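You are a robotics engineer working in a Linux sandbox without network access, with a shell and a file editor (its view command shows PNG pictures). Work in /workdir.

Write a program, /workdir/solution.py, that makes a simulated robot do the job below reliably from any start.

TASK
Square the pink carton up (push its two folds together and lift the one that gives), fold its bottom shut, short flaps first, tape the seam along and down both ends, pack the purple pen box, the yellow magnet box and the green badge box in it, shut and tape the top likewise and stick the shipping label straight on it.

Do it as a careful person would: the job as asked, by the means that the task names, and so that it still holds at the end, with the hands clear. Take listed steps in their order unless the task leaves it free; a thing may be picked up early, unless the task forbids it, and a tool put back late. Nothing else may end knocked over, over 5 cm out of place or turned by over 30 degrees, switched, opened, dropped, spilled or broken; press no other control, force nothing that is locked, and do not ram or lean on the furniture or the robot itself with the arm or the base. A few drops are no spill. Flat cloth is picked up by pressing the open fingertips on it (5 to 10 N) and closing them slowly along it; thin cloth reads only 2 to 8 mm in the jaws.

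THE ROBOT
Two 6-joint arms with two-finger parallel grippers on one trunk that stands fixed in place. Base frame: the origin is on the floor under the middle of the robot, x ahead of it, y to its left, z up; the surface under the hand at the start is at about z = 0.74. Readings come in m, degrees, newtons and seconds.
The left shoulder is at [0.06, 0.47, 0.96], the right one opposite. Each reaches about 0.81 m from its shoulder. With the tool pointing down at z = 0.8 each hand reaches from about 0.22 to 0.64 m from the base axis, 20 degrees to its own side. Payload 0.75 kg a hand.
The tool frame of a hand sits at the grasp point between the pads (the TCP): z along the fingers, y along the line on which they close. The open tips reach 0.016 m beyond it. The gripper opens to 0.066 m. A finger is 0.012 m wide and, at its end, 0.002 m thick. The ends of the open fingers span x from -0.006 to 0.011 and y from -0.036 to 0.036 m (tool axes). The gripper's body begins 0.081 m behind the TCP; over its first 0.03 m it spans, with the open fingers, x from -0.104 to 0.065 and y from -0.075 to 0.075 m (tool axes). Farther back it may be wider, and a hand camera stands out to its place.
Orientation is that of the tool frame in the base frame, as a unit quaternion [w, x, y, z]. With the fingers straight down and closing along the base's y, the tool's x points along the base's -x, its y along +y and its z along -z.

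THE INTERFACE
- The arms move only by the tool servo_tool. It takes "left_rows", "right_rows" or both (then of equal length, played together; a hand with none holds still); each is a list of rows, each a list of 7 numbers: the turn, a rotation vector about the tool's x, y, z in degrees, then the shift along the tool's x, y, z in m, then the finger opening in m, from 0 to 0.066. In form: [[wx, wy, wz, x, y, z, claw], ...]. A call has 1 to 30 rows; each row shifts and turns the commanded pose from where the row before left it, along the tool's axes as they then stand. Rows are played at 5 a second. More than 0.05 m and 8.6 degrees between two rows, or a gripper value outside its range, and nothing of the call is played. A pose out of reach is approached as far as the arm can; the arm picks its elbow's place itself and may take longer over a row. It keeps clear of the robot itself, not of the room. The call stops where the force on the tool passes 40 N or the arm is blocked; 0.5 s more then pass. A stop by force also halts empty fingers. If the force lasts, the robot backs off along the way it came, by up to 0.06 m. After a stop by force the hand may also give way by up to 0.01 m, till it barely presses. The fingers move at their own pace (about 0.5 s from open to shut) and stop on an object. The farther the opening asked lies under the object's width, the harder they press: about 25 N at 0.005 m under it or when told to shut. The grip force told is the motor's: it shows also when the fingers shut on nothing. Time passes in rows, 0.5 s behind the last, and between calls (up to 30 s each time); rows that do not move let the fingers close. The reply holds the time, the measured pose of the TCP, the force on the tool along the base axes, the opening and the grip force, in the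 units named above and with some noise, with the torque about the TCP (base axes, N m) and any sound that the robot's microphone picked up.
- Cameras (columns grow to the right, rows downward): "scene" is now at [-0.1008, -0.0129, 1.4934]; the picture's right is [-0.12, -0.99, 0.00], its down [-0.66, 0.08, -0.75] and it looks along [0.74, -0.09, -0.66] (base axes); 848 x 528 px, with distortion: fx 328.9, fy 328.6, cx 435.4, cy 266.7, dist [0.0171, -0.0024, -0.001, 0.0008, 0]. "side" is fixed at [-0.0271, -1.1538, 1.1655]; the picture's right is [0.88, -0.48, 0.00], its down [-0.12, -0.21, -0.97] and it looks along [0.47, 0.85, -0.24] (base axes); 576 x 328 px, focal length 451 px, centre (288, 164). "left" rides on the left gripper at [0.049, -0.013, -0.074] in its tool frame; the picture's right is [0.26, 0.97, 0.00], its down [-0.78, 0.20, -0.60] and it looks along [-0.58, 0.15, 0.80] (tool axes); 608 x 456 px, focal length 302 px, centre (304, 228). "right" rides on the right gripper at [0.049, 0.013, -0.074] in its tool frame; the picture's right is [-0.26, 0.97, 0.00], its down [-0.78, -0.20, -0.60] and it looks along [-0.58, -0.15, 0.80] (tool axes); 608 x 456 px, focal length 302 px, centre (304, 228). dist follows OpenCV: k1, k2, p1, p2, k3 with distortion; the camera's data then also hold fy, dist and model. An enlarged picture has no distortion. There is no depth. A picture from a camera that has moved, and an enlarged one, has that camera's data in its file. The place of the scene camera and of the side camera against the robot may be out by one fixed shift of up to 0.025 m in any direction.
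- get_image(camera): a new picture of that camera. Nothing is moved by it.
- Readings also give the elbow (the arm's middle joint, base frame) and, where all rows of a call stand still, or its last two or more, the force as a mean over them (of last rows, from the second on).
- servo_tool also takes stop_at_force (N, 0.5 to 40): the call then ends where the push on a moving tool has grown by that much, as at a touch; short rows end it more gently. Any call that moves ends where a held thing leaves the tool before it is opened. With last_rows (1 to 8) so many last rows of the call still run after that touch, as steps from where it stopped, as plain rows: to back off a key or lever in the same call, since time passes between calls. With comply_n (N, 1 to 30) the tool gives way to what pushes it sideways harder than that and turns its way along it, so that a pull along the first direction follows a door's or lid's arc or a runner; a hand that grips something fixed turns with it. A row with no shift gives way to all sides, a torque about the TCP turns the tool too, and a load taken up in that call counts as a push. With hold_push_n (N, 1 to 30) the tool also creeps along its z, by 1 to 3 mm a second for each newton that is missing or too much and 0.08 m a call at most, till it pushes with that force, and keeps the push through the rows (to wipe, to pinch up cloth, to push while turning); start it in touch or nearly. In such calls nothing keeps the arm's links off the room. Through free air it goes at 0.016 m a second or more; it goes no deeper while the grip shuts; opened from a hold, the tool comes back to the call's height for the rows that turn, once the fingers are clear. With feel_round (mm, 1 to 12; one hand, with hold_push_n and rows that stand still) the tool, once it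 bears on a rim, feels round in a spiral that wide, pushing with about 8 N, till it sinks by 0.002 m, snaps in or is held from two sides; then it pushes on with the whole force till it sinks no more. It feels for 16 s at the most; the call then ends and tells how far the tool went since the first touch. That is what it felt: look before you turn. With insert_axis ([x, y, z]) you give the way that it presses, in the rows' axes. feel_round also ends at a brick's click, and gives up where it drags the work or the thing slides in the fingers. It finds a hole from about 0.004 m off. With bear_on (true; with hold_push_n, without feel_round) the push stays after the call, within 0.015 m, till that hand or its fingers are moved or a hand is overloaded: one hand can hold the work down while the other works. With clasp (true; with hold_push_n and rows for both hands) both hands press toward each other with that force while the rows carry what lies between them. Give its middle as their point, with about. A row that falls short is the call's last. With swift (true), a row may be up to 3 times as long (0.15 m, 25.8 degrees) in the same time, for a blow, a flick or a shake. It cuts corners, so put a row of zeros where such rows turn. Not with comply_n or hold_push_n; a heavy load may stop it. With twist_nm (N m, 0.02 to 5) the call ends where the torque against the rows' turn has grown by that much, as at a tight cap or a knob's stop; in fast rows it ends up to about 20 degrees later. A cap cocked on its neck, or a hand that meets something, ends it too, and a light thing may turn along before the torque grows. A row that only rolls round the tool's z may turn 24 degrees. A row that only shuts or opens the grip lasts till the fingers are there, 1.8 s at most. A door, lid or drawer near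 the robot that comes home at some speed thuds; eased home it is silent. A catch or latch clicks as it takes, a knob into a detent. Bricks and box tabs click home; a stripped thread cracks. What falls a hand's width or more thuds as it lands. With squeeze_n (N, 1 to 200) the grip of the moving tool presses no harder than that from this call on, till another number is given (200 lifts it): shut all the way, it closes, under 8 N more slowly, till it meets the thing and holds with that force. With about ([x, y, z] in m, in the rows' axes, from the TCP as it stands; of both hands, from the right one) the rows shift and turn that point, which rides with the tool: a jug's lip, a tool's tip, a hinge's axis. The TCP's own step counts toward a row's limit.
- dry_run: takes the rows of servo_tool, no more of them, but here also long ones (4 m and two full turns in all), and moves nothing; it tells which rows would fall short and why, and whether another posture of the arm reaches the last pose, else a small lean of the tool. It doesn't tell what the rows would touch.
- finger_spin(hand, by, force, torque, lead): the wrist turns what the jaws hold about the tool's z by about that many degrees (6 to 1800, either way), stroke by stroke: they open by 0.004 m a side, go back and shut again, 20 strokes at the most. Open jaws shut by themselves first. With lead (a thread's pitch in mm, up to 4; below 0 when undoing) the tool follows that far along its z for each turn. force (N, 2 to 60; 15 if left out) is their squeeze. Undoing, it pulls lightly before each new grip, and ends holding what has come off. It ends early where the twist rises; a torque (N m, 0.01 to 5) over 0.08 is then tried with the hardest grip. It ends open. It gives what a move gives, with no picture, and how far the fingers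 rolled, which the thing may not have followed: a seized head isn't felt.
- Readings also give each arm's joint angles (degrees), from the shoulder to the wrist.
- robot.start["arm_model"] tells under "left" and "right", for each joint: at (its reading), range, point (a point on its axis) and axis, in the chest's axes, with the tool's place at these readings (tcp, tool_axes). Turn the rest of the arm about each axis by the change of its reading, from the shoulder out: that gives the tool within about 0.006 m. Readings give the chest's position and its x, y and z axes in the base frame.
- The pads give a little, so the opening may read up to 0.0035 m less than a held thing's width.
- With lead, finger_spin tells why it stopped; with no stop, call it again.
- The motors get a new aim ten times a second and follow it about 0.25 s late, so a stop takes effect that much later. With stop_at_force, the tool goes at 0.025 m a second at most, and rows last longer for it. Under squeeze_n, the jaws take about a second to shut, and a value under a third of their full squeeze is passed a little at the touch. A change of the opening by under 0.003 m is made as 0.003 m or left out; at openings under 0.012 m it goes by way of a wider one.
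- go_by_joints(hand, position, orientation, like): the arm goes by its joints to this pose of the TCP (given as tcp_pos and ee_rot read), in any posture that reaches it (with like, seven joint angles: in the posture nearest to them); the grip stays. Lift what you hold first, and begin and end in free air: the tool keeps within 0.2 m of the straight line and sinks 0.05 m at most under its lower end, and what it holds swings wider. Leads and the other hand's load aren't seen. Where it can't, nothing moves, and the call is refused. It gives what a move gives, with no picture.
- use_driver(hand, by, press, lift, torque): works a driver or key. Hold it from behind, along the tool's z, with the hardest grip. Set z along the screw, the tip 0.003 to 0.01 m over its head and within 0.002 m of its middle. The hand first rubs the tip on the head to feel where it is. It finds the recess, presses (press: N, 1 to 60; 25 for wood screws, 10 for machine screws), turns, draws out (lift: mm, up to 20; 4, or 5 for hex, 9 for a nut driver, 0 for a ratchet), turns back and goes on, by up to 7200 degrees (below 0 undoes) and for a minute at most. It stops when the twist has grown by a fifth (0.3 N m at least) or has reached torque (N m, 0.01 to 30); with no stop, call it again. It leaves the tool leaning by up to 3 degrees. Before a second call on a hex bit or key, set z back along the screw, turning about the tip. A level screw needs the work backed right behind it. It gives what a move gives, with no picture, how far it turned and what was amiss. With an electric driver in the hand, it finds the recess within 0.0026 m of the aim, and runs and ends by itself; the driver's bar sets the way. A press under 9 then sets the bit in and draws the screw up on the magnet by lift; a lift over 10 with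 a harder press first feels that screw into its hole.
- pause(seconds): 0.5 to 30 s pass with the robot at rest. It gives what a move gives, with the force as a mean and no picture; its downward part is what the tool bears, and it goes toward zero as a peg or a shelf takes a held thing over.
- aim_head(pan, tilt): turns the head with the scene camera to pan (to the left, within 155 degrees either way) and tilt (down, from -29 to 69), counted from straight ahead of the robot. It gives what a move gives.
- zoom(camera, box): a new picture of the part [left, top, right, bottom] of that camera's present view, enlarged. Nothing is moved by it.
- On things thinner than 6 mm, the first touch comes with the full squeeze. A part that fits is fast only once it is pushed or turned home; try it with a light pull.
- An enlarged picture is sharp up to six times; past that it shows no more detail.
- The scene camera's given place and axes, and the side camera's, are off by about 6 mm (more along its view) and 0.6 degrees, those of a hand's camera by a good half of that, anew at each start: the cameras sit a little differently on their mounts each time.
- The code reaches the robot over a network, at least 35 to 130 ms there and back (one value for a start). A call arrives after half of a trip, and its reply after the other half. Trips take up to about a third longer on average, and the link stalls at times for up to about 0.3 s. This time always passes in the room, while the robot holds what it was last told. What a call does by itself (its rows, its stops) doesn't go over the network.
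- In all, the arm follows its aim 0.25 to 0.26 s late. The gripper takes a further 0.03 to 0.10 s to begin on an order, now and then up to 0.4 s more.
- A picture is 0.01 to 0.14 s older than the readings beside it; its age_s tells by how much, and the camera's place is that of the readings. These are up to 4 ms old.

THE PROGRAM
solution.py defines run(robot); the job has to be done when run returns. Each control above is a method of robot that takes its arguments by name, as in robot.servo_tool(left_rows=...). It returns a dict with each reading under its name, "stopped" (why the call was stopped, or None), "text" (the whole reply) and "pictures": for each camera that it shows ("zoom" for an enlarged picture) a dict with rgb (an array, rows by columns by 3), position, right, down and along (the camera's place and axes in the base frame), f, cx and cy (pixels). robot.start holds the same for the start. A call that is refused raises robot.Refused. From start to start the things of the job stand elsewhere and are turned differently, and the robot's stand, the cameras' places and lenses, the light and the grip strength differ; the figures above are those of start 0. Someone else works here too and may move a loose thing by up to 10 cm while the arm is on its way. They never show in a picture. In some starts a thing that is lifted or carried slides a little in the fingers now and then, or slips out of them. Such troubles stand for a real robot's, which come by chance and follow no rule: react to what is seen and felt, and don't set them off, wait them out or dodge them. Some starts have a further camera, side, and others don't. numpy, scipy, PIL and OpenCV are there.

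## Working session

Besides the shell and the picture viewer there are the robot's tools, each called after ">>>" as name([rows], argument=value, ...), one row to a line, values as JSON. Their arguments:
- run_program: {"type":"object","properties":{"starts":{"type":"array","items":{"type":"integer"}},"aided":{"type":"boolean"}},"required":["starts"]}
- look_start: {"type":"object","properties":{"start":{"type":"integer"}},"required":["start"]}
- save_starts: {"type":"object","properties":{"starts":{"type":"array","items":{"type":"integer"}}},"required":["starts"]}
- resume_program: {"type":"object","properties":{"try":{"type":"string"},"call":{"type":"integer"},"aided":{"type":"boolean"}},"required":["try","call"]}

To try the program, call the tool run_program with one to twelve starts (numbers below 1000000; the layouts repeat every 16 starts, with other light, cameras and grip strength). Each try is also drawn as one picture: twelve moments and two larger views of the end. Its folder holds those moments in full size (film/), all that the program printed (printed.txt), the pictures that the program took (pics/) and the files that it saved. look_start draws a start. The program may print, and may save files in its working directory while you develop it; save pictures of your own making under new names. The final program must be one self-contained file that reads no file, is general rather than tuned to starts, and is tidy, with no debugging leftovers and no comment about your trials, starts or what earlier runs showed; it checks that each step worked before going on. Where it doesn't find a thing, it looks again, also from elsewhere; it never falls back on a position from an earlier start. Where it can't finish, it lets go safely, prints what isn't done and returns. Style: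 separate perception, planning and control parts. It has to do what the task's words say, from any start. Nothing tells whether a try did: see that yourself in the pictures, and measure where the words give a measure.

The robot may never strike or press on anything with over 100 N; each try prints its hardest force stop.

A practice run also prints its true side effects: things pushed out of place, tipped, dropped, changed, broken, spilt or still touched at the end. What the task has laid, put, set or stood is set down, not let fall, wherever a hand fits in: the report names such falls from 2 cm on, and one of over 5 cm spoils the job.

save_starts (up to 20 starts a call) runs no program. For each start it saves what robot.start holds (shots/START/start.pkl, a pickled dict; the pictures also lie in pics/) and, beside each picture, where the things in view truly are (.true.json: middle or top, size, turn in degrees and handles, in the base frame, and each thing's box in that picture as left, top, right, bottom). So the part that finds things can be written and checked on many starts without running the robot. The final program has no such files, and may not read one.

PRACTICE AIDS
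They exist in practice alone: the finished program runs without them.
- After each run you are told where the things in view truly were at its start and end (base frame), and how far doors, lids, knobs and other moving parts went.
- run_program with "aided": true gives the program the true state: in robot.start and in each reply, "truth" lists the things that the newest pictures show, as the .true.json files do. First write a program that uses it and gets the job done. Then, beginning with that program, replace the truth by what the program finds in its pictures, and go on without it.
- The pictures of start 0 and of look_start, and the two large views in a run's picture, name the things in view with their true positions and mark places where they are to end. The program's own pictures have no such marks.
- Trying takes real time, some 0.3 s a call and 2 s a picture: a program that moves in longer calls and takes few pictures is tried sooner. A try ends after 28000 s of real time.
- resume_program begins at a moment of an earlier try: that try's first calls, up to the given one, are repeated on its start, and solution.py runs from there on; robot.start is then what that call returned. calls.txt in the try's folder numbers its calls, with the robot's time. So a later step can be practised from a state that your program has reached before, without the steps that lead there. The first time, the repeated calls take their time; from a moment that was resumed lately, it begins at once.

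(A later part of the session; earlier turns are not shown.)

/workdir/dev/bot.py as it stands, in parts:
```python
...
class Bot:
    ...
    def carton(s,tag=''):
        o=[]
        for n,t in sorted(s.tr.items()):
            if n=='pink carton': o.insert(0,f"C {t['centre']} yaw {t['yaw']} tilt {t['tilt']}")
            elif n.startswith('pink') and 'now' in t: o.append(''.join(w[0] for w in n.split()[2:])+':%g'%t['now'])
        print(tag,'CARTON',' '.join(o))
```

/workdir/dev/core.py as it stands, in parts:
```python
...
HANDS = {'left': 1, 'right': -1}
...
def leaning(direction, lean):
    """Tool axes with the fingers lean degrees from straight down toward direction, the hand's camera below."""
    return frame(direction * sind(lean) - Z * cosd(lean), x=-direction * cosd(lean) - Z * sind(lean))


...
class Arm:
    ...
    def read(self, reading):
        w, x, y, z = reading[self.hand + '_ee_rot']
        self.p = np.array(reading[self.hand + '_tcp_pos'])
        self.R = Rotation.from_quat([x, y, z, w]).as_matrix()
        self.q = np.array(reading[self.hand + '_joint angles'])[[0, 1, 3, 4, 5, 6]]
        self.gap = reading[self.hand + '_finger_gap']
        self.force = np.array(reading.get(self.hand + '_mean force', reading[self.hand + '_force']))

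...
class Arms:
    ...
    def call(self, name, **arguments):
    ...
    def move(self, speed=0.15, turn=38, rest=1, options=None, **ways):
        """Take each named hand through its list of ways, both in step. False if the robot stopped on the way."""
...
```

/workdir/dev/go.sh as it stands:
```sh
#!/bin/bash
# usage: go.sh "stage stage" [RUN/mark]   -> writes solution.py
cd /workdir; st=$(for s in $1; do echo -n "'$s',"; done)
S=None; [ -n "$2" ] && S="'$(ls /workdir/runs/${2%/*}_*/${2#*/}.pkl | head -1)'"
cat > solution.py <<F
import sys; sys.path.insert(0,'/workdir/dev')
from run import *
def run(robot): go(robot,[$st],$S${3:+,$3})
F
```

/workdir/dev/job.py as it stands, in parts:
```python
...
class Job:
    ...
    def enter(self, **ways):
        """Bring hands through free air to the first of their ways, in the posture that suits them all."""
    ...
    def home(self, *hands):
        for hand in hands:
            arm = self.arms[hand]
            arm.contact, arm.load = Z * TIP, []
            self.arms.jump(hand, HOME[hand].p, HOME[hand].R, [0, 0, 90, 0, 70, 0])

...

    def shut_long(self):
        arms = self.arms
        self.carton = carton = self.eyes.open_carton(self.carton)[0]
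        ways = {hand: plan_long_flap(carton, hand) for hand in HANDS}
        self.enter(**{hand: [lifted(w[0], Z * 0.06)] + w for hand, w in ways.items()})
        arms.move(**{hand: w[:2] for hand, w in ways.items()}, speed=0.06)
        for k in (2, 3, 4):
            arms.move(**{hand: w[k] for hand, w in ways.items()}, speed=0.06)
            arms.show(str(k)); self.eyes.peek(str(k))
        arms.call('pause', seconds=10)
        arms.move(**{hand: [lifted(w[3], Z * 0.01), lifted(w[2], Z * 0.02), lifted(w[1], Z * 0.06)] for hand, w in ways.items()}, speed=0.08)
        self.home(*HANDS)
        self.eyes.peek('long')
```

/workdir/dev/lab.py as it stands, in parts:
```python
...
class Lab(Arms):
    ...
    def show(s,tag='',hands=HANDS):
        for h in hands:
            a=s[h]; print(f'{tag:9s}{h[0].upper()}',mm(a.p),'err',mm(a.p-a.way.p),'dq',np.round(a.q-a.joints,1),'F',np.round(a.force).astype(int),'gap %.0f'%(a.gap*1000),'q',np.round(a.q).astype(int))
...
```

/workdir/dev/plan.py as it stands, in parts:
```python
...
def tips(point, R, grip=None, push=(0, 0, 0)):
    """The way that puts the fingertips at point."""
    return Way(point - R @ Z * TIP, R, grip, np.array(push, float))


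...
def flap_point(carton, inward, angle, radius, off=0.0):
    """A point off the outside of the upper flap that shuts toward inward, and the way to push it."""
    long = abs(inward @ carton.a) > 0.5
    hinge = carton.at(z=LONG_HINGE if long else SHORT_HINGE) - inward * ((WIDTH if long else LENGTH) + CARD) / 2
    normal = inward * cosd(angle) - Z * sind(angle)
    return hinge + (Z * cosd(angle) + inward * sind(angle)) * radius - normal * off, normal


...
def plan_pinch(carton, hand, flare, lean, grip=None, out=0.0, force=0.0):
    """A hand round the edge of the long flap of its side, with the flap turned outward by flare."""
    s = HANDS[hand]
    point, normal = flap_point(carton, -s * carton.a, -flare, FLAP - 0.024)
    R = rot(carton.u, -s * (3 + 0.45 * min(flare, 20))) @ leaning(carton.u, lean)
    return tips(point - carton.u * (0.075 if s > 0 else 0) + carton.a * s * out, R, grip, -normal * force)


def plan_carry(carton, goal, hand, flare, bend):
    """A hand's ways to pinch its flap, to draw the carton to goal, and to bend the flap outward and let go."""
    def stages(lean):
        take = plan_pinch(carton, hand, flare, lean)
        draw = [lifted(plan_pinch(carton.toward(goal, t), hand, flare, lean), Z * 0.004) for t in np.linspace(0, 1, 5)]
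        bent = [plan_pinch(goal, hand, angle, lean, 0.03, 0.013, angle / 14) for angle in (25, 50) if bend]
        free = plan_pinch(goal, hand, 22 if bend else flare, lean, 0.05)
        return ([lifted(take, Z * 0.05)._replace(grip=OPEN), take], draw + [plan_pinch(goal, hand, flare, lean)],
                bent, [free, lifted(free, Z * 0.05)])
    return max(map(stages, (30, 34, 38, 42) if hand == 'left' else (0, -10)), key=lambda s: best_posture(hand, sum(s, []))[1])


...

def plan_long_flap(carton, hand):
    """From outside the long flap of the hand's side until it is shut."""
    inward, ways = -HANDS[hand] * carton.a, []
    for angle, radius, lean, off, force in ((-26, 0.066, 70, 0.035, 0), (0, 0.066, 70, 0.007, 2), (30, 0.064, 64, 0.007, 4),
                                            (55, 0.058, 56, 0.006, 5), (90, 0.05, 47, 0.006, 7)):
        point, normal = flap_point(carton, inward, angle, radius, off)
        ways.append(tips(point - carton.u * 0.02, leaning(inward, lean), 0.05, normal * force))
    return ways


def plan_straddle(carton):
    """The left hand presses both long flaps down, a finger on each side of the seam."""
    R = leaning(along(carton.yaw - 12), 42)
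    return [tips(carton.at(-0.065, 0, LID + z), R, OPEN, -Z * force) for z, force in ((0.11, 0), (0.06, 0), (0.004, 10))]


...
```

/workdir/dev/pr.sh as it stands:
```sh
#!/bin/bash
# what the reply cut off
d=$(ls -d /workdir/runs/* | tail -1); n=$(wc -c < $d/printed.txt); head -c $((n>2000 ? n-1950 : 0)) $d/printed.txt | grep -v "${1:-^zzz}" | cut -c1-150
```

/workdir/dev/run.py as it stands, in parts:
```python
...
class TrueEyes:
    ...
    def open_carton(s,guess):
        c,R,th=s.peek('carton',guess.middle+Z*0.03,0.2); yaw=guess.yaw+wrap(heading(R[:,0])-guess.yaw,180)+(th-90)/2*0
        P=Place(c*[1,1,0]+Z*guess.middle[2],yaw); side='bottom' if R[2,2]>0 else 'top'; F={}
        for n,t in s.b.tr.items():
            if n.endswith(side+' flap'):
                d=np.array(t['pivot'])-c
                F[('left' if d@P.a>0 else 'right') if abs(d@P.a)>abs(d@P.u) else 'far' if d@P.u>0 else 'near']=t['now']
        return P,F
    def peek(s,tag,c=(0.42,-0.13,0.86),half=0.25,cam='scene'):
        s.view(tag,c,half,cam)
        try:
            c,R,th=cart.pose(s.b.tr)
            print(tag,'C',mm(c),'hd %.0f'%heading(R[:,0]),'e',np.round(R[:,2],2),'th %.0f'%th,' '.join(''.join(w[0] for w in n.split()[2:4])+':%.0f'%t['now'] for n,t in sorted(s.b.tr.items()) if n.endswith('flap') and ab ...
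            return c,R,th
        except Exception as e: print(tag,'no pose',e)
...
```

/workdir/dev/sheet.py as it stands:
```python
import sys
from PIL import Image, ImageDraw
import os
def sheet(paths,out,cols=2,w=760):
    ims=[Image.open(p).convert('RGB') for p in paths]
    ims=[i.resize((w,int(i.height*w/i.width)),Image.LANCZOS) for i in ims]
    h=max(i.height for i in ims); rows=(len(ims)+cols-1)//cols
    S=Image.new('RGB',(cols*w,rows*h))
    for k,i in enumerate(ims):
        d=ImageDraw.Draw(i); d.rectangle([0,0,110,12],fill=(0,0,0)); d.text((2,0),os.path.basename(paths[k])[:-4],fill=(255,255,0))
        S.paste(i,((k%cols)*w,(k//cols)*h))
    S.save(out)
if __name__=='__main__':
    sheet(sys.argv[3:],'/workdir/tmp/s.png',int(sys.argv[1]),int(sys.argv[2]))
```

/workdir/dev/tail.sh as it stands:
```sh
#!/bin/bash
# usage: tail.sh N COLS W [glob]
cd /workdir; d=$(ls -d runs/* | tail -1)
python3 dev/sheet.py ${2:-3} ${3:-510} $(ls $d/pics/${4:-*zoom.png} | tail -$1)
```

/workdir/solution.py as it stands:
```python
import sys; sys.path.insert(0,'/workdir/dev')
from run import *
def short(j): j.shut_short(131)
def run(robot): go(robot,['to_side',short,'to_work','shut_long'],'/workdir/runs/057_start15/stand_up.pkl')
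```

View /workdir/tmp/s.png

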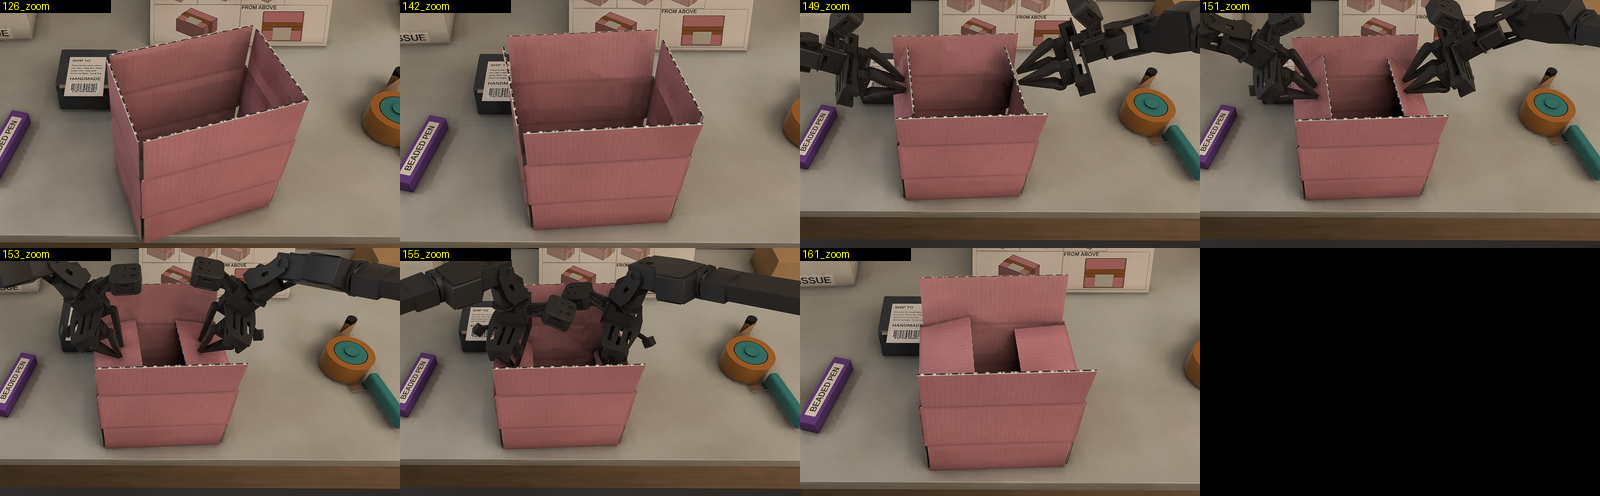

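```bash
cd /workdir; python3 - <<'F'
s=open('dev/plan.py').read()
s=s.replace("carton.u * (0.075 if s > 0 else 0)","carton.u * 0.07").replace("else (0, -10))","else (-5, -15))")
open('dev/plan.py','w').write(s)
s=open('dev/run.py').read()
s=s.replace("F={}\n","F={'left':-15,'right':-15}\n")
open('dev/run.py','w').write(s)
F
sed -i 's/shut_short(131)/shut_short(138)/' solution.py
```

```text
(no output)
```

>>> resume_program(try="057_start15", call=98, aided=true)

```text
start 15: the program ran to its end; ended at 286 s after 59 calls; force stops 0; side effects: none; picture: runs/064_start15/film.png
truly, at the start (base frame, m): pink carton middle [0.47, -0.105, 0.742], turned -90.0 degrees; purple pen box middle [0.453, 0.189, 0.755], turned 16.0 degrees; pink carton inside top [0.425, -0.105, 0.828], turned -90.0 degrees; yellow magnet box middle [0.379, 0.06, 0.756], turned 91.0 degrees; green badge box middle [0.477, 0.059, 0.758], turned 7.0 degrees; shipping label middle [0.6, 0.12, 0.815], turned -90.0 degrees; pink carton back bottom flap middle [0.376, -0.275, 0.752], turned to 0.0 degrees (shut 90.0, open 0.0); pink carton front bottom flap middle [0.376, -0.105, 0.742], turned to 0.0 degrees (shut 90.0, open 0.0); pink carton left bottom flap middle [0.38, -0.07, 0.749], turned to 0.0 degrees (shut 90.0, open 0.0); pink carton back wall middle [0.47, -0.275, 0.752], turned to 178.0 degrees (shut 90.0, open 0.0); pink carton right bottom flap middle [0.38, -0.31, 0.745], turned to -0.0 degrees (shut 90.0, open 0.0); pink carton left wall middle [0.47, -0.07, 0.749], turned to 2.0 degrees (shut 90.0, open 0.0); pink carton right wall middle [0.47, -0.31, 0.745], turned to 2.0 degrees (shut 90.0, open 0.0); pink carton back top flap middle [0.564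, -0.275, 0.752], turned to 0.0 degrees (shut 90.0, open 0.0); pink carton front top flap middle [0.564, -0.105, 0.742], turned to 0.0 degrees (shut 90.0, open 0.0); pink carton left top flap middle [0.56, -0.07, 0.749], turned to 0.0 degrees (shut 90.0, open 0.0)
truly, at the end (base frame, m): pink carton middle [0.372, -0.148, 0.876], turned -28.0 degrees; purple pen box middle [0.463, 0.272, 0.755], turned -14.0 degrees; pink carton inside top [0.413, -0.072, 0.921], turned -28.0 degrees; yellow magnet box middle [0.462, 0.373, 0.756], turned 167.0 degrees; green badge box middle [0.382, 0.427, 0.758], turned -13.0 degrees; shipping label middle [0.6, 0.12, 0.815], turned -90.0 degrees; pink carton front bottom flap middle [0.373, -0.146, 0.97], turned to 3.1 degrees (shut 90.0, open 0.0); teal tape gun middle [0.494, -0.516, 0.769], turned 10.0 degrees; pink carton right bottom flap middle [0.486, -0.109, 0.92], turned to 94.1 degrees (shut 90.0, open 0.0); pink carton right wall middle [0.523, -0.13, 0.876], turned to 87.7 degrees (shut 90.0, open 0.0); pink carton front top flap middle [0.372, -0.148, 0.783], turned to 0.4 degrees (shut 90.0, open 0.0)
truly, parts that move: pink carton back bottom flap turns from 90 (shut) to 0 (open) degrees: 0 at the start, -43.8 to 90.3 on the way, 53.2 at the end; pink carton front bottom flap turns from 90 (shut) to 0 (open) degrees: 0 at the start, -37.4 to 21.6 on the way, 3.1 at the end; pink carton left bottom flap turns from 90 (shut) to 0 (open) degrees: 0 at the start, 0 to 137.1 on the way, 87.5 at the end; pink carton back wall turns from 90 (shut) to 0 (open) degrees: 178 at the start, 87.7 to 178 on the way, 92.3 at the end; pink carton right bottom flap turns from 90 (shut) to 0 (open) degrees: -0 at the start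, -0 to 154.3 on the way, 94.1 at the end; pink carton left wall turns from 90 (shut) to 0 (open) degrees: 2 at the start, 2 to 92.3 on the way, 87.7 at the end; pink carton right wall turns from 90 (shut) to 0 (open) degrees: 2 at the start, 2 to 91.1 on the way, 87.7 at the end; pink carton back top flap turns from 90 (shut) to 0 (open) degrees: 0 at the start, -1.4 to 9.5 on the way, 0.7 at the end
-0.4  0.1  0.3 -0.2 -0.7] F [-1  3  5] gap 25 q [ 46  16  98  44  32 -62]
short    R [ 418 -139  973] err [-1  4  2] dq [ 0.5 -0.1 -0.3  0.  -0.3 -0.3] F [ 0 -2  4] gap 25 q [ 26  19  92  50  66 -99]
short C [397 -58 876] hd -77 e [-0. -0.  1.] th 91 bb:-20 fb:-17 lb:47 rb:47
short    L [383  21 945] err [0 0 3] dq [ 0.1 -0.3  0.  -0.3 -0.1 -0.2] F [-2  0  4] gap 25 q [ 48  26  79  21  54 -49]
short    R [ 417 -132  948] err [1 3 5] dq [ 0.4 -0.4 -0.3 -0.2 -0.4 -0.2] F [-1  0  5] gap 25 q [ 34  18  92  28  57 -72]
short C [397 -58 876] hd -77 e [-0. -0.  1.] th 91 bb:-20 fb:-17 lb:83 rb:78
short    L [384  28 914] err [3 4 3] dq [-0.4 -0.1 -0.2 -0.1  0.6 -0.2] F [-2 -1  4] gap 25 q [ 52  40  57   3  79 -45]
short    R [ 425 -149  908] err [ 6 -5  3] dq [-0.7 -0.3 -0.  -0.8 -0.2 -0. ] F [-3  1  5] gap 25 q [ 40  26  82   3  67 -43]
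short C [398 -57 876] hd -77 e [-0. -0.  1.] th 91 bb:-20 fb:-17 lb:135 rb:154
MARK short call 128 t 227.7
carton C [397 -56 876] hd -77 e [-0.  0.  1.] th 91 fb:-17 rb:94
   room left 25
   room right 35
pinch    L [478  42 997] err [-4 -3 -3] dq [ 0.3  0.1  0.4  0.4 -0.1  0. ] F [0 0 1] gap 3 q [ 36  34  61  35  65 -47]
pinch    R [278 -17 998] err [ 0 -1 -3] dq [ 0.   0.1  0.5 -0.4 -0.2  0.1] F [ 0 -1  1] gap 4 q [ 64  17  81   1  64 139]
MARK to_work call 140 t 252.6
carton C [ 399 -107  876] hd -23 e [ 0. -0.  1.] th 90 fb:-14 lb:83 rb:94
   room left 23
   room right 19
2        L [402 -34 994] err [-7 -4  0] dq [ 0.8 -0.  -0.1 -0.5  0.1  0.3] F [-3  7  1] gap 50 q [ 39  42  61  66  71 -94]
2        R [ 348 -168  993] err [-3  0 -1] dq [ 0.5 -0.3  0.5  0.7 -0.6 -1. ] F [-4 -6  2] gap 50 q [  32   -7  135  102   31 -121]
2 C [ 396 -108  876] hd -22 e [ 0. -0.  1.] th 90 bb:24 fb:21 lb:84 rb:94
3        L [407 -42 973] err [ 5  6 -3] dq [-0.6 -0.   0.2 -0.6  0.2 -0.2] F [0 7 2] gap 50 q [ 41  44  56  56  69 -88]
3        R [ 356 -155  971] err [-2 -4 -4] dq [-0.3 -0.2  0.8 -0.3 -0.  -0.6] F [-4 -9  2] gap 50 q [  35   -3  130   85   26 -104]
3 C [409 -88 876] hd -22 e [-0.  0.  1.] th 88 bb:56 bt:8 fb:22 lb:87 rb:94
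4        L [398 -52 940] err [-2  2 -5] dq [ 0.2 -0.1  0.7 -0.8 -0.  -0.6] F [-4  3  5] gap 50 q [ 45  46  52  46  69 -82]
4        R [ 356 -151  934] err [ -5  -7 -11] dq [-0.2  0.1  1.4 -0.6 -0.2 -0.4] F [-3 -4 -1] gap 50 q [ 38   2 126  63  23 -83]
4 C [415 -71 876] hd -28 e [0. 0. 1.] th 88 bb:90 bt:8 fb:4 lb:90 rb:94
long C [416 -73 877] hd -28 e [ 0. -0.  1.] th 88 fb:3 rb:94
MARK shut_long call 157 t 285.4
```

```bash
cd /workdir; dev/pr.sh; dev/tail.sh 8 4 400
```

```text
carton C [386 -87 876] hd -72 e [-0.  0.  1.] th 89 
   room left 33
   room right 36
pinch    L [443  17 999] err [-1  0 -2] dq [-0.1  0.1  0.2  0.4 -0.1 -0.8] F [0 0 1] gap 3 q [ 43  25  76  30  46 -43]
pinch    R [ 281  -52 1001] err [-1  0 -3] dq [ 0.1  0.2  0.4 -0.  -0.3 -0.3] F [0 1 1] gap 4 q [ 58  15  83  10  71 127]
MARK to_side call 111 t 180.0
carton C [400 -57 876] hd -77 e [-0. -0.  1.] th 91 fb:-17
   room left 22
   room right 33
short    L [374  48 987] err [-2  0 -1] dq [ 0.1 -0.   0.2  0.4  0.2 -0.6] F [-4  6  1] gap 25 q [  42   12  111   89   30 -107]
short    R [ 424 -160  987] err [ 0  2 -1] dq [ 0.3  0.3 -0.2 -0.1 -0.2 -0. ] F [ 1 -4  0] gap 25 q [  19   20   97   67   73 -113]
short C [400 -57 876] hd -77 e [-0. -0.  1.] th 91 bb:-20 fb:-17 lb:25 rb:23
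short    L [379  28 974] err [-1 -1  4] dq [ 0.1 -0.4  0.1  0.3 -0.2 -0.7] F [-1  3  5] gap 25 q [ 46  16  98  44  32 -62]
short    R [ 418 -139  973] err [-1  4  2] dq [ 0.5 -0.1 -0.3  0.  -0.3 -0.3] F [ 0 -2  4] gap 25 q [ 26  19  92  50  66 -99]
short C [397 -58 876] hd -77 e [-0. -0.  1.] th 91 bb:-20 fb:-17 lb:47 rb:47
short    L [383  21 945] err [0 0 3] dq [ 0.1 -0.3  0.  -0.3 -0.1 -0.2] F [-2  0  4] gap 25 q [ 48  26  79  21  54 -49]
short    R [ 417 -132  948] err [1 3 5] dq [ 0.4 -0.4 -0.3 -0.2 -0.4 -0.2] F [-1  0  5] gap 25 q [ 34  18  92  28  57 -72]
short C [397 -58 876] hd -77 e
```

View /workdir/tmp/s.png

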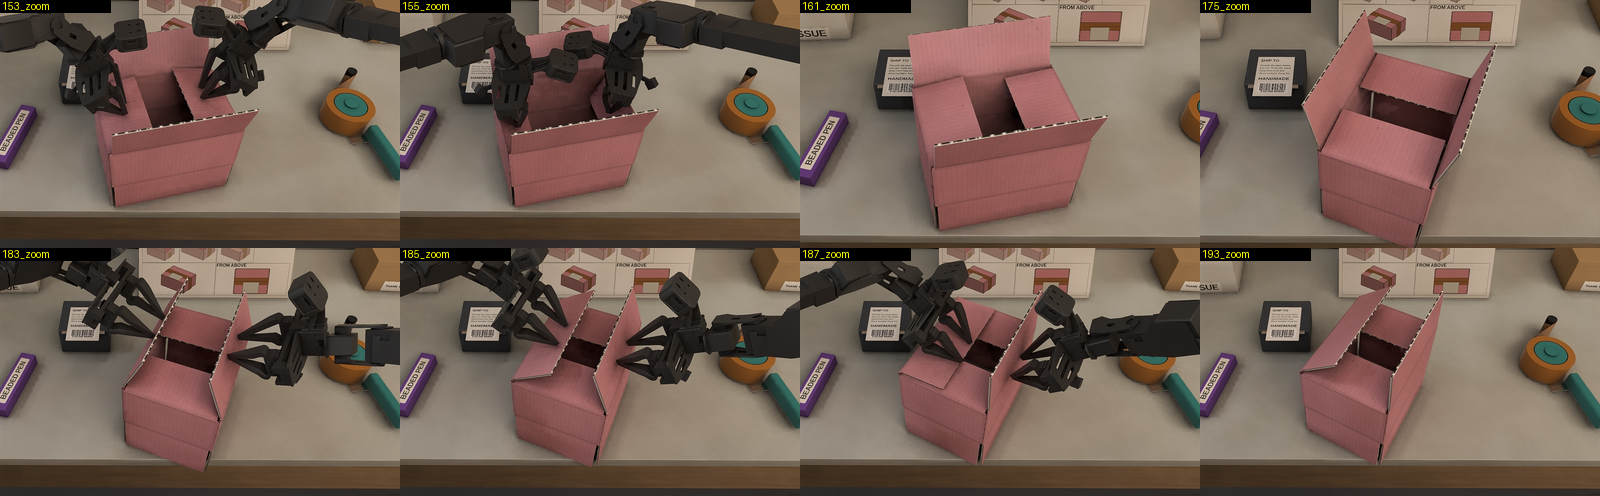

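```bash
cd /workdir
python3 - <<'F'
s=open('dev/plan.py').read()
a=s.index('def plan_long_flap'); b=s.index('def plan_straddle')
s=s[:a]+'''def plan_long_flaps(carton):
    """The right hand shuts its flap while the left one backs the carton, and holds it down while the left one follows."""
    def ways(hand, stances):
        inward, out = -HANDS[hand] * carton.a, []
        for angle, radius, lean, off, force, brace in stances:
            point, normal = flap_point(carton, inward, angle, radius, off)
            out.append(tips(point - carton.u * 0.01, leaning(inward, lean), 0.05, normal * force + inward * brace))
        return out

    def shut(force):
        return [(0, 0.066, 70, 0.005, 2.5, 0), (30, 0.062, 62, 0.005, 4.5, 0), (55, 0.056, 53, 0.005, 4.5, 0), (90, 0.047, 42, 0.004, force, 0)]

    backing = [(0, 0.032, 72, 0.005, 2.5, 0), (6, 0.032, 72, 0.005, 4.5, 0), (-6, 0.032, 72, 0.005, 1.5, 0), (-20, 0.06, 72, 0.012, 0, 0)]
    holding = [(90, 0.047, 42, 0.004, 12, brace) for brace in (2.5, 4, 2.5, 0)]
    leaving = [(55, 0.056, 46, 0.015, 0, 0), (45, 0.07, 46, 0.04, 0, 0), (30, 0.13, 46, 0.04, 0, 0)]
    return {'left': ways('left', [(-26, 0.1, 72, 0.02, 0, 0), (-26, 0.034, 72, 0.03, 0, 0)] + backing + shut(7) + leaving),
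            'right': ways('right', [(-26, 0.1, 70, 0.02, 0, 0), (-26, 0.066, 70, 0.03, 0, 0)] + shut(12) + holding + leaving)}


'''+s[b:]
open('dev/plan.py','w').write(s)
s=open('dev/job.py').read()
a=s.index('    def shut_long')
s=s[:a]+'''    def shut_long(self):
        arms = self.arms
        self.carton = carton = self.eyes.open_carton(self.carton)[0]
        ways = plan_long_flaps(carton)
        self.enter(**ways)
        for k in ((1, 4), (4, 5), (5, 6), (6, 8), (8, 10)):
            arms.move(**{hand: w[k[0]:k[1]] for hand, w in ways.items()}, speed=0.06)
            arms.show(str(k[1])); self.eyes.peek(str(k[1]))
        arms.call('pause', seconds=10)
        arms.move(**{hand: w[10:] for hand, w in ways.items()}, speed=0.08)
        self.home(*HANDS)
        self.eyes.peek('long')
'''
open('dev/job.py','w').write(s)
F
dev/go.sh "shut_long" 064/to_work
```

```text
(no output)
```

>>> resume_program(try="064_start15", call=140, aided=true)

```text
start 15: the program ran to its end; ended at 282 s after 17 calls; force stops 0; side effects: order carton back bottom is still touched; order carton front bottom is still touched; picture: runs/065_start15/film.png
truly, at the start (base frame, m): pink carton middle [0.47, -0.105, 0.742], turned -90.0 degrees; purple pen box middle [0.453, 0.189, 0.755], turned 16.0 degrees; pink carton inside top [0.425, -0.105, 0.828], turned -90.0 degrees; yellow magnet box middle [0.379, 0.06, 0.756], turned 91.0 degrees; green badge box middle [0.477, 0.059, 0.758], turned 7.0 degrees; shipping label middle [0.6, 0.12, 0.815], turned -90.0 degrees; pink carton back bottom flap middle [0.376, -0.275, 0.752], turned to 0.0 degrees (shut 90.0, open 0.0); pink carton front bottom flap middle [0.376, -0.105, 0.742], turned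 to 0.0 degrees (shut 90.0, open 0.0); pink carton left bottom flap middle [0.38, -0.07, 0.749], turned to 0.0 degrees (shut 90.0, open 0.0); pink carton back wall middle [0.47, -0.275, 0.752], turned to 178.0 degrees (shut 90.0, open 0.0); pink carton right bottom flap middle [0.38, -0.31, 0.745], turned to -0.0 degrees (shut 90.0, open 0.0); pink carton left wall middle [0.47, -0.07, 0.749], turned to 2.0 degrees (shut 90.0, open 0.0); pink carton right wall middle [0.47, -0.31, 0.745], turned to 2.0 degrees (shut 90.0, open 0.0); pink carton back top flap middle [0.564, -0.275, 0.752], turned to 0.0 degrees (shut 90.0, open 0.0); pink carton front top flap middle [0.564, -0.105, 0.742], turned to 0.0 degrees (shut 90.0, open 0.0); pink carton left top flap middle [0.56, -0.07, 0.749], turned to 0.0 degrees (shut 90.0, open 0.0)
truly, at the end (base frame, m): pink carton middle [0.367, -0.192, 0.876], turned -22.0 degrees; purple pen box middle [0.463, 0.272, 0.755], turned -14.0 degrees; pink carton inside top [0.4, -0.111, 0.921], turned -22.0 degrees; yellow magnet box middle [0.462, 0.373, 0.756], turned 167.0 degrees; green badge box middle [0.382, 0.427, 0.758], turned -13.0 degrees; shipping label middle [0.6, 0.12, 0.815], turned -90.0 degrees; pink carton front bottom flap middle [0.383, -0.152, 0.927], turned to 90.3 degrees (shut 90.0, open 0.0); pink carton back bottom flap middle [0.414, -0.07, 0.927], turned to 90.3 degrees (shut 90.0, open 0.0); pink carton left bottom flap middle [0.326, -0.08, 0.923], turned to 90.0 degrees (shut 90.0, open 0.0); pink carton back wall middle [0.43, -0.03, 0.876], turned to 89.3 degrees (shut 90.0, open 0.0); pink carton right bottom flap middle [0.471, -0.141, 0.92], turned to 94.1 degrees (shut 90.0, open 0.0); pink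 carton left wall middle [0.286, -0.065, 0.876], turned to 90.7 degrees (shut 90.0, open 0.0); pink carton right wall middle [0.511, -0.157, 0.876], turned to 90.7 degrees (shut 90.0, open 0.0); pink carton front top flap middle [0.367, -0.19, 0.783], turned to 1.8 degrees (shut 90.0, open 0.0); pink carton back top flap middle [0.43, -0.031, 0.783], turned to 1.8 degrees (shut 90.0, open 0.0); pink carton left top flap middle [0.286, -0.065, 0.787], turned to 0.0 degrees (shut 90.0, open 0.0)
truly, parts that move: pink carton back bottom flap turns from 90 (shut) to 0 (open) degrees: 0 at the start, -43.8 to 90.3 on the way, 90.3 at the end; pink carton front bottom flap turns from 90 (shut) to 0 (open) degrees: 0 at the start, -37.4 to 90.3 on the way, 90.3 at the end; pink carton left bottom flap turns from 90 (shut) to 0 (open) degrees: 0 at the start, 0 to 137.1 on the way, 90 at the end; pink carton back wall turns from 90 (shut) to 0 (open) degrees: 178 at the start, 87.7 to 178 on the way, 89.3 at the end; pink carton right bottom flap turns from 90 (shut) to 0 (open) degrees: -0 at the start, -0 to 154.3 on the way, 94.1 at the end; pink carton left wall turns from 90 (shut) to 0 (open) degrees: 2 at the start, 2 to 92.3 on the way, 90.7 at the end; pink carton right wall turns from 90 (shut) to 0 (open) degrees: 2 at the start, 2 to 91.1 on the way, 90.7 at the end; pink carton back top flap turns from 90 (shut) to 0 (open) degrees: 0 at the start, -1.4 to 2.1 on the way, 1.8 at the end
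carton C [ 399 -107  876] hd -23 e [ 0. -0.  1.] th 90 fb:-14 lb:83 rb:94
   room left -90
   room right 22
4        L [420 -14 964] err [-9 -6 -1] dq [ 1.  -0.1  0.6  0.2 -0.1 -0.3] F [-2  8  0] gap 50 q [  35   45   65   76   74 -106]
4        R [ 358 -171  989] err [-2  1 -3] dq [ 0.5  0.   0.4  0.5 -0.6 -0.9] F [-4 -6  2] gap 50 q [  31   -6  133   96   31 -116]
4 C [ 399 -109  876] hd -21 e [ 0. -0.  1.] th 90 bb:5 fb:24 lb:84 rb:94
5        L [426  -6 965] err [-7 -4  1] dq [ 0.6  0.2 -0.2  0.3  0.6  0.3] F [0 1 0] gap 50 q [  34   45   65   76   75 -106]
5        R [ 368 -153  980] err [0 2 6] dq [ 0.3 -0.4 -0.3  0.4 -0.3 -0.3] F [-2 -4  8] gap 50 q [ 35  -3 126  75  26 -94]
5 C [ 401 -105  876] hd -22 e [ 0. -0.  1.] th 91 fb:42 lb:86 rb:94
6        L [441  23 980] err [-1  2 -6] dq [-0.2  0.5  0.3 -0.1  0.5  0. ] F [ 4 -3 -1] gap 50 q [  31   43   66   75   78 -105]
6        R [ 370 -154  941] err [ 0 -4 -3] dq [-0.4 -0.   0.2 -1.1  0.4 -0.5] F [ 0 -2  9] gap 50 q [ 37   3 121  46  27 -68]
6 C [ 398 -114  876] hd -22 e [0. 0. 1.] th 91 bb:-4 fb:90 ft:4 lb:90 rb:94
8        L [407 -40 992] err [-11  -5   0] dq [ 1.1 -0.5  1.1  0.  -0.2 -0.3] F [-2  8  1] gap 50 q [ 40  44  56  64  72 -91]
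8        R [ 370 -152  941] err [ 1 -3 -3] dq [-0.1  0.2  0.1 -1.  -0.1 -0. ] F [-1 -4 10] gap 50 q [ 37   3 121  47  26 -67]
8 C [ 398 -112  876] hd -22 e [0. 0. 1.] th 91 bb:25 fb:90 ft:3 lb:90 rb:94
10       L [401 -62 942] err [-9 -6 -2] dq [ 1.   0.6 -0.7 -0.2  0.3 -0.5] F [-5  0  6] gap 50 q [ 46  51  41  40  74 -75]
10       R [ 371 -152  941] err [ 1 -2 -3] dq [-0.   0.4 -0.2 -1.5 -0.1  0.3] F [ 2  2 10] gap 50 q [ 37   3 120  46  26 -67]
10 C [ 399 -111  876] hd -22 e [-0. -0.  1.] th 91 bb:89 fb:90 ft:2 lb:90 rb:94
TROUBLE shut_long the left arm does not reach [ 0.417 -0.038  1.058]
trouble C [ 399 -111  876] hd -22 e [-0. -0.  1.] th 91 bb:90 fb:90 lb:90 rb:94
```

```bash
cd /workdir; dev/pr.sh; dev/tail.sh 6 3 440
```

```text
(no output)
```

View /workdir/tmp/s.png

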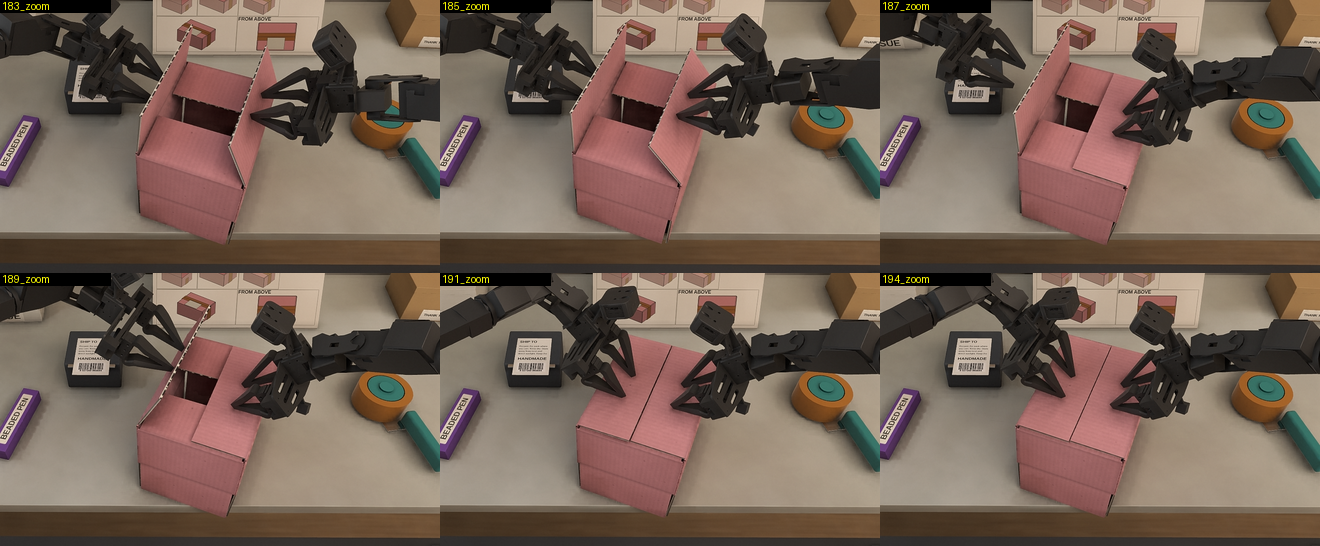

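```bash
cd /workdir
cat runs/046*/solution.py; cat runs/050*/solution.py; cat runs/050*/printed.txt | cut -c1-170; cat runs/047*/solution.py
```

```text
import sys; sys.path.insert(0,'/workdir/dev')
from tp import *
def run(robot):
    b=Bot(robot,'/workdir/runs/034_start11/long.pkl')
    b.image('scene'); b.image('side'); c,Rc,th=look(b,'start')
    u=unit(Rc[:,0]*[1,1,0]); a=np.cross(Z,u)
    b.move(left=(b.cmd['left'][0]+Z*0.05+a*0.02,None),right=(b.cmd['right'][0]+Z*0.05-a*0.1,None))
    R=frame(lean(rot(Z,-25)@u,40),x=-Z); tip=c-u*0.06+Z*0.054+a*0.004
    b.move(left=[(tip-R[:,2]*0.016+Z*0.08,R,OPEN),(tip-R[:,2]*0.016-Z*0.012,R)],v=0.06,hold=2); b.show('straddle',['left']); look(b,'straddle')
    P,G=GUN_P,GUN_R; hp,hR=grasp(92); H=P+G@hp; R=G@rot(X,8)@hR
    b.jump('right',H+Z*0.15,R,[-11,10,105,-170,-60,-10]); b.show('flip',['right'])
    b.move(right=[(H+Z*0.08,R,0.05),(H+Z*0.025,R)],hold=1); b.settle('right',H+Z*0.025)
    b.touch('right',-Z*0.04,4); b.show('touch',['right']); b.shift('right',Z*0.008); b.fingers('right',SHUT); b.show('grip',['right']); b.zoom('scene',H,0.12)
    b.mark('gripped')
    k=np.array([0,0,-0.026]); K=P+G@k
    def held(roll,pitch,yaw,up):
        W=rot(Z,yaw)@G@rot(Y,pitch)@rot(X,roll); kk=np.array([0,0,-0.026]); return K+Z*(up+0.012*np.sin(np.radians(roll)))+W@(hp-kk),W@hR
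    for roll,pitch,yaw,up in ((18,10,-10,0.004),(40,16,-25,0.008),(70,24,-40,0.012),(88,30,-48,0.016),(90,35,-52,0.08)):
        b.move(right=held(roll,pitch,yaw,up),w=20,v=0.08,hold=2); b.show('r%d'%roll,['right']); b.zoom('scene',H+Z*0.05+X*0.06,0.17)
        try: gp,gR=inhand(b); print('   beta %.0f'%np.degrees(np.arccos(gR[2,0])),gp,b.tr[gunname(b)]['foot_top_z'])
        except Exception as e: print(e)
    b.move(right=[handfor(gp,gR,np.array([0.56,-0.40,0.95]),rot(Z,145)@X,30),handfor(gp,gR,c+u*0.15-a*0.15+Z*0.08,-u,8)],hold=2); b.show('up',['right']); look(b,'up',c=(0.5,-0.25,1.05))
    gp,gR=inhand(b); print('   beta %.0f'%np.degrees(np.arccos(gR[2,0])),gp)
    b.mem.update(gp=gp,gR=gR,c=c,u=u)
    b.mark('near')
import sys; sys.path.insert(0,'/workdir/dev')
from lab import *
def run(robot):
    b=Lab(robot,'/workdir/runs/047_start11/near.pkl')
    gp,gR,c,u=[b.mem[k] for k in ('gp','gR','c','u')]; a=np.cross(Z,u); B=np.array([u,a,Z]); r=b['right']
    b.image('scene'); b.image('side')
    r.contact=gp; r.load=[(gp+gR@[-0.12,0.045,0],-4.5*Z)]
    def way(P,tilt,push=(0,0,0)): return Way(*gunx.handfor(gp,gR,c+B.T@(np.array(P)/1000),-u,tilt),None,B.T@np.array(push,float))
    def see(tag,at=0.1):
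        b.zoom('side',c+u*at+Z*0.04,0.13); cc,R,th=cart.pose(b.tr); P,tl,ro=gunx.truegun(b,-u)
        print(tag,'true',mm(B@(P-cc)),'read',mm(B@(r.tip-cc)),'dq',np.round(r.q-r.joints,1),'F',np.round(B@r.force).astype(int),'tilt %.1f roll %.1f'%(tl,ro),'mv',mm(B@(cc-c))[:2])
        return B@(P-cc)*1000,tl,ro
    w=way([160,0,40],4); b.jump('right',w.p,w.R,r.q); see('jump')
    b.move(right=way([150,0,20],2)); see('mv'); b.settle('right'); p,tl,ro=see('settled')
    o=np.array([150,0,20])-p
    b.move(right=way(o+[136,0,15],2)); see('touch')
    for N in (2,4,6):
        b.move(right=way(o+[134-4*N,0,15],2-N*1.0,[-N,0,0]),speed=0.04); see('N%d'%N)
    b.mark('pressed')
jump true [156  12  36] read [157  11  34] dq [-0.1  0.9 -0.3  0.6  0.   0.3] F [ 8  2 -4] tilt 2.7 roll -0.6 mv [ 1 -9]
mv true [148  13  17] read [149  11  17] dq [-0.2  0.7 -0.2  0.7  0.  -0.1] F [ 5  2 -5] tilt 1.5 roll -1.1 mv [ 1 -9]
settled true [147  12  17] read [149  10  17] dq [-0.1  0.7 -0.2  0.4  0.  -0. ] F [ 5  2 -5] tilt 1.5 roll -0.6 mv [ 1 -9]
   NOTE ['heard: rip']
touch true [137  -1  17] read [138  -3  17] dq [-0.1  0.4 -0.4  0.  -0.3 -0. ] F [ 8  2 -4] tilt 2.1 roll -0.6 mv [  1 -10]
N2 true [137  -2  16] read [128  -4  18] dq [-0.3 -0.1  0.3  0.2 -0.3 -0.6] F [ 9  1 -5] tilt 3.3 roll -0.6 mv [  1 -10]
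N4 true [138   2  13] read [115  -1  18] dq [ 0.2 -0.1  0.5  0.1 -0.2 -0.1] F [10  0 -4] tilt 4.7 roll -0.7 mv [  1 -10]
   NOTE ['heard: rip']
N6 true [137   9  10] read [100   7  17] dq [ 0.9 -0.1  0.8  0.5 -0.4 -0.1] F [10  1 -5] tilt 6.5 roll -0.8 mv [  1 -10]
MARK pressed call 156 t 270.9
import sys; sys.path.insert(0,'/workdir/dev')
from tp import *
def run(robot):
    b=Bot(robot,'/workdir/runs/046_start11/gripped.pkl')
    b.image('scene'); b.image('side'); c,Rc,th=look(b,'start')
    u=unit(Rc[:,0]*[1,1,0]); a=np.cross(Z,u)
    b.shift('left',-Z*0.035,hold=2); b.show('straddle',['left'])
    P,G=GUN_P,GUN_R; hp,hR=grasp(92); H=P+G@hp
    k=np.array([0,0,-0.026]); K=P+G@k
    def held(roll,pitch,yaw,up):
        W=rot(Z,yaw)@G@rot(Y,pitch)@rot(X,roll); kk=np.array([0,0,-0.026]); return K+Z*(up+0.012*np.sin(np.radians(roll)))+W@(hp-kk),W@hR
    b.move(right=[held(*x) for x in ((18,10,-10,0.004),(40,16,-25,0.008),(70,24,-40,0.012),(88,30,-48,0.016),(90,35,-52,0.08))],w=25,v=0.1)
    gR=hR.T; gp=-gR@hp
    b.move(right=[handfor(gp,gR,np.array([0.56,-0.40,0.95]),rot(Z,145)@X,30),handfor(gp,gR,c+u*0.165-a*0.1+Z*0.05,-u,4)],hold=2); b.show('up',['right']); look(b,'up',c=(0.5,-0.25,1.05))
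    gp,gR=inhand(b); print('   beta %.0f'%np.degrees(np.arccos(gR[2,0])),gp)
    b.mem.update(gp=gp,gR=gR,c=c,u=u)
    b.move(right=handfor(gp,gR,c+u*0.16+Z*0.04,-u,4),hold=2); b.show('near',['right'])
    b.mark('near')
    t=Tp(b); go=t.go; t.at=0.1; t.half=0.12
    p=t.see('near')
    p=go([136-p[0],-p[1],20-p[2]],2,'touch')
    p=go([-20,-p[1],0],0,'press')
    p=go([-20,-p[1]/2,0],0,'press')
    p=go([-10,-p[1]/2,0],0,'press')
    b.mark('pressed')
    p=go([0,-p[1]/2,15],0,'up')
    p=go([0,-p[1]/2,15],3,'up')
    p=go([5,-p[1]/2,15],6,'up')
    p=go([5,-p[1]/2,15],10,'up')
    b.mark('up')
```

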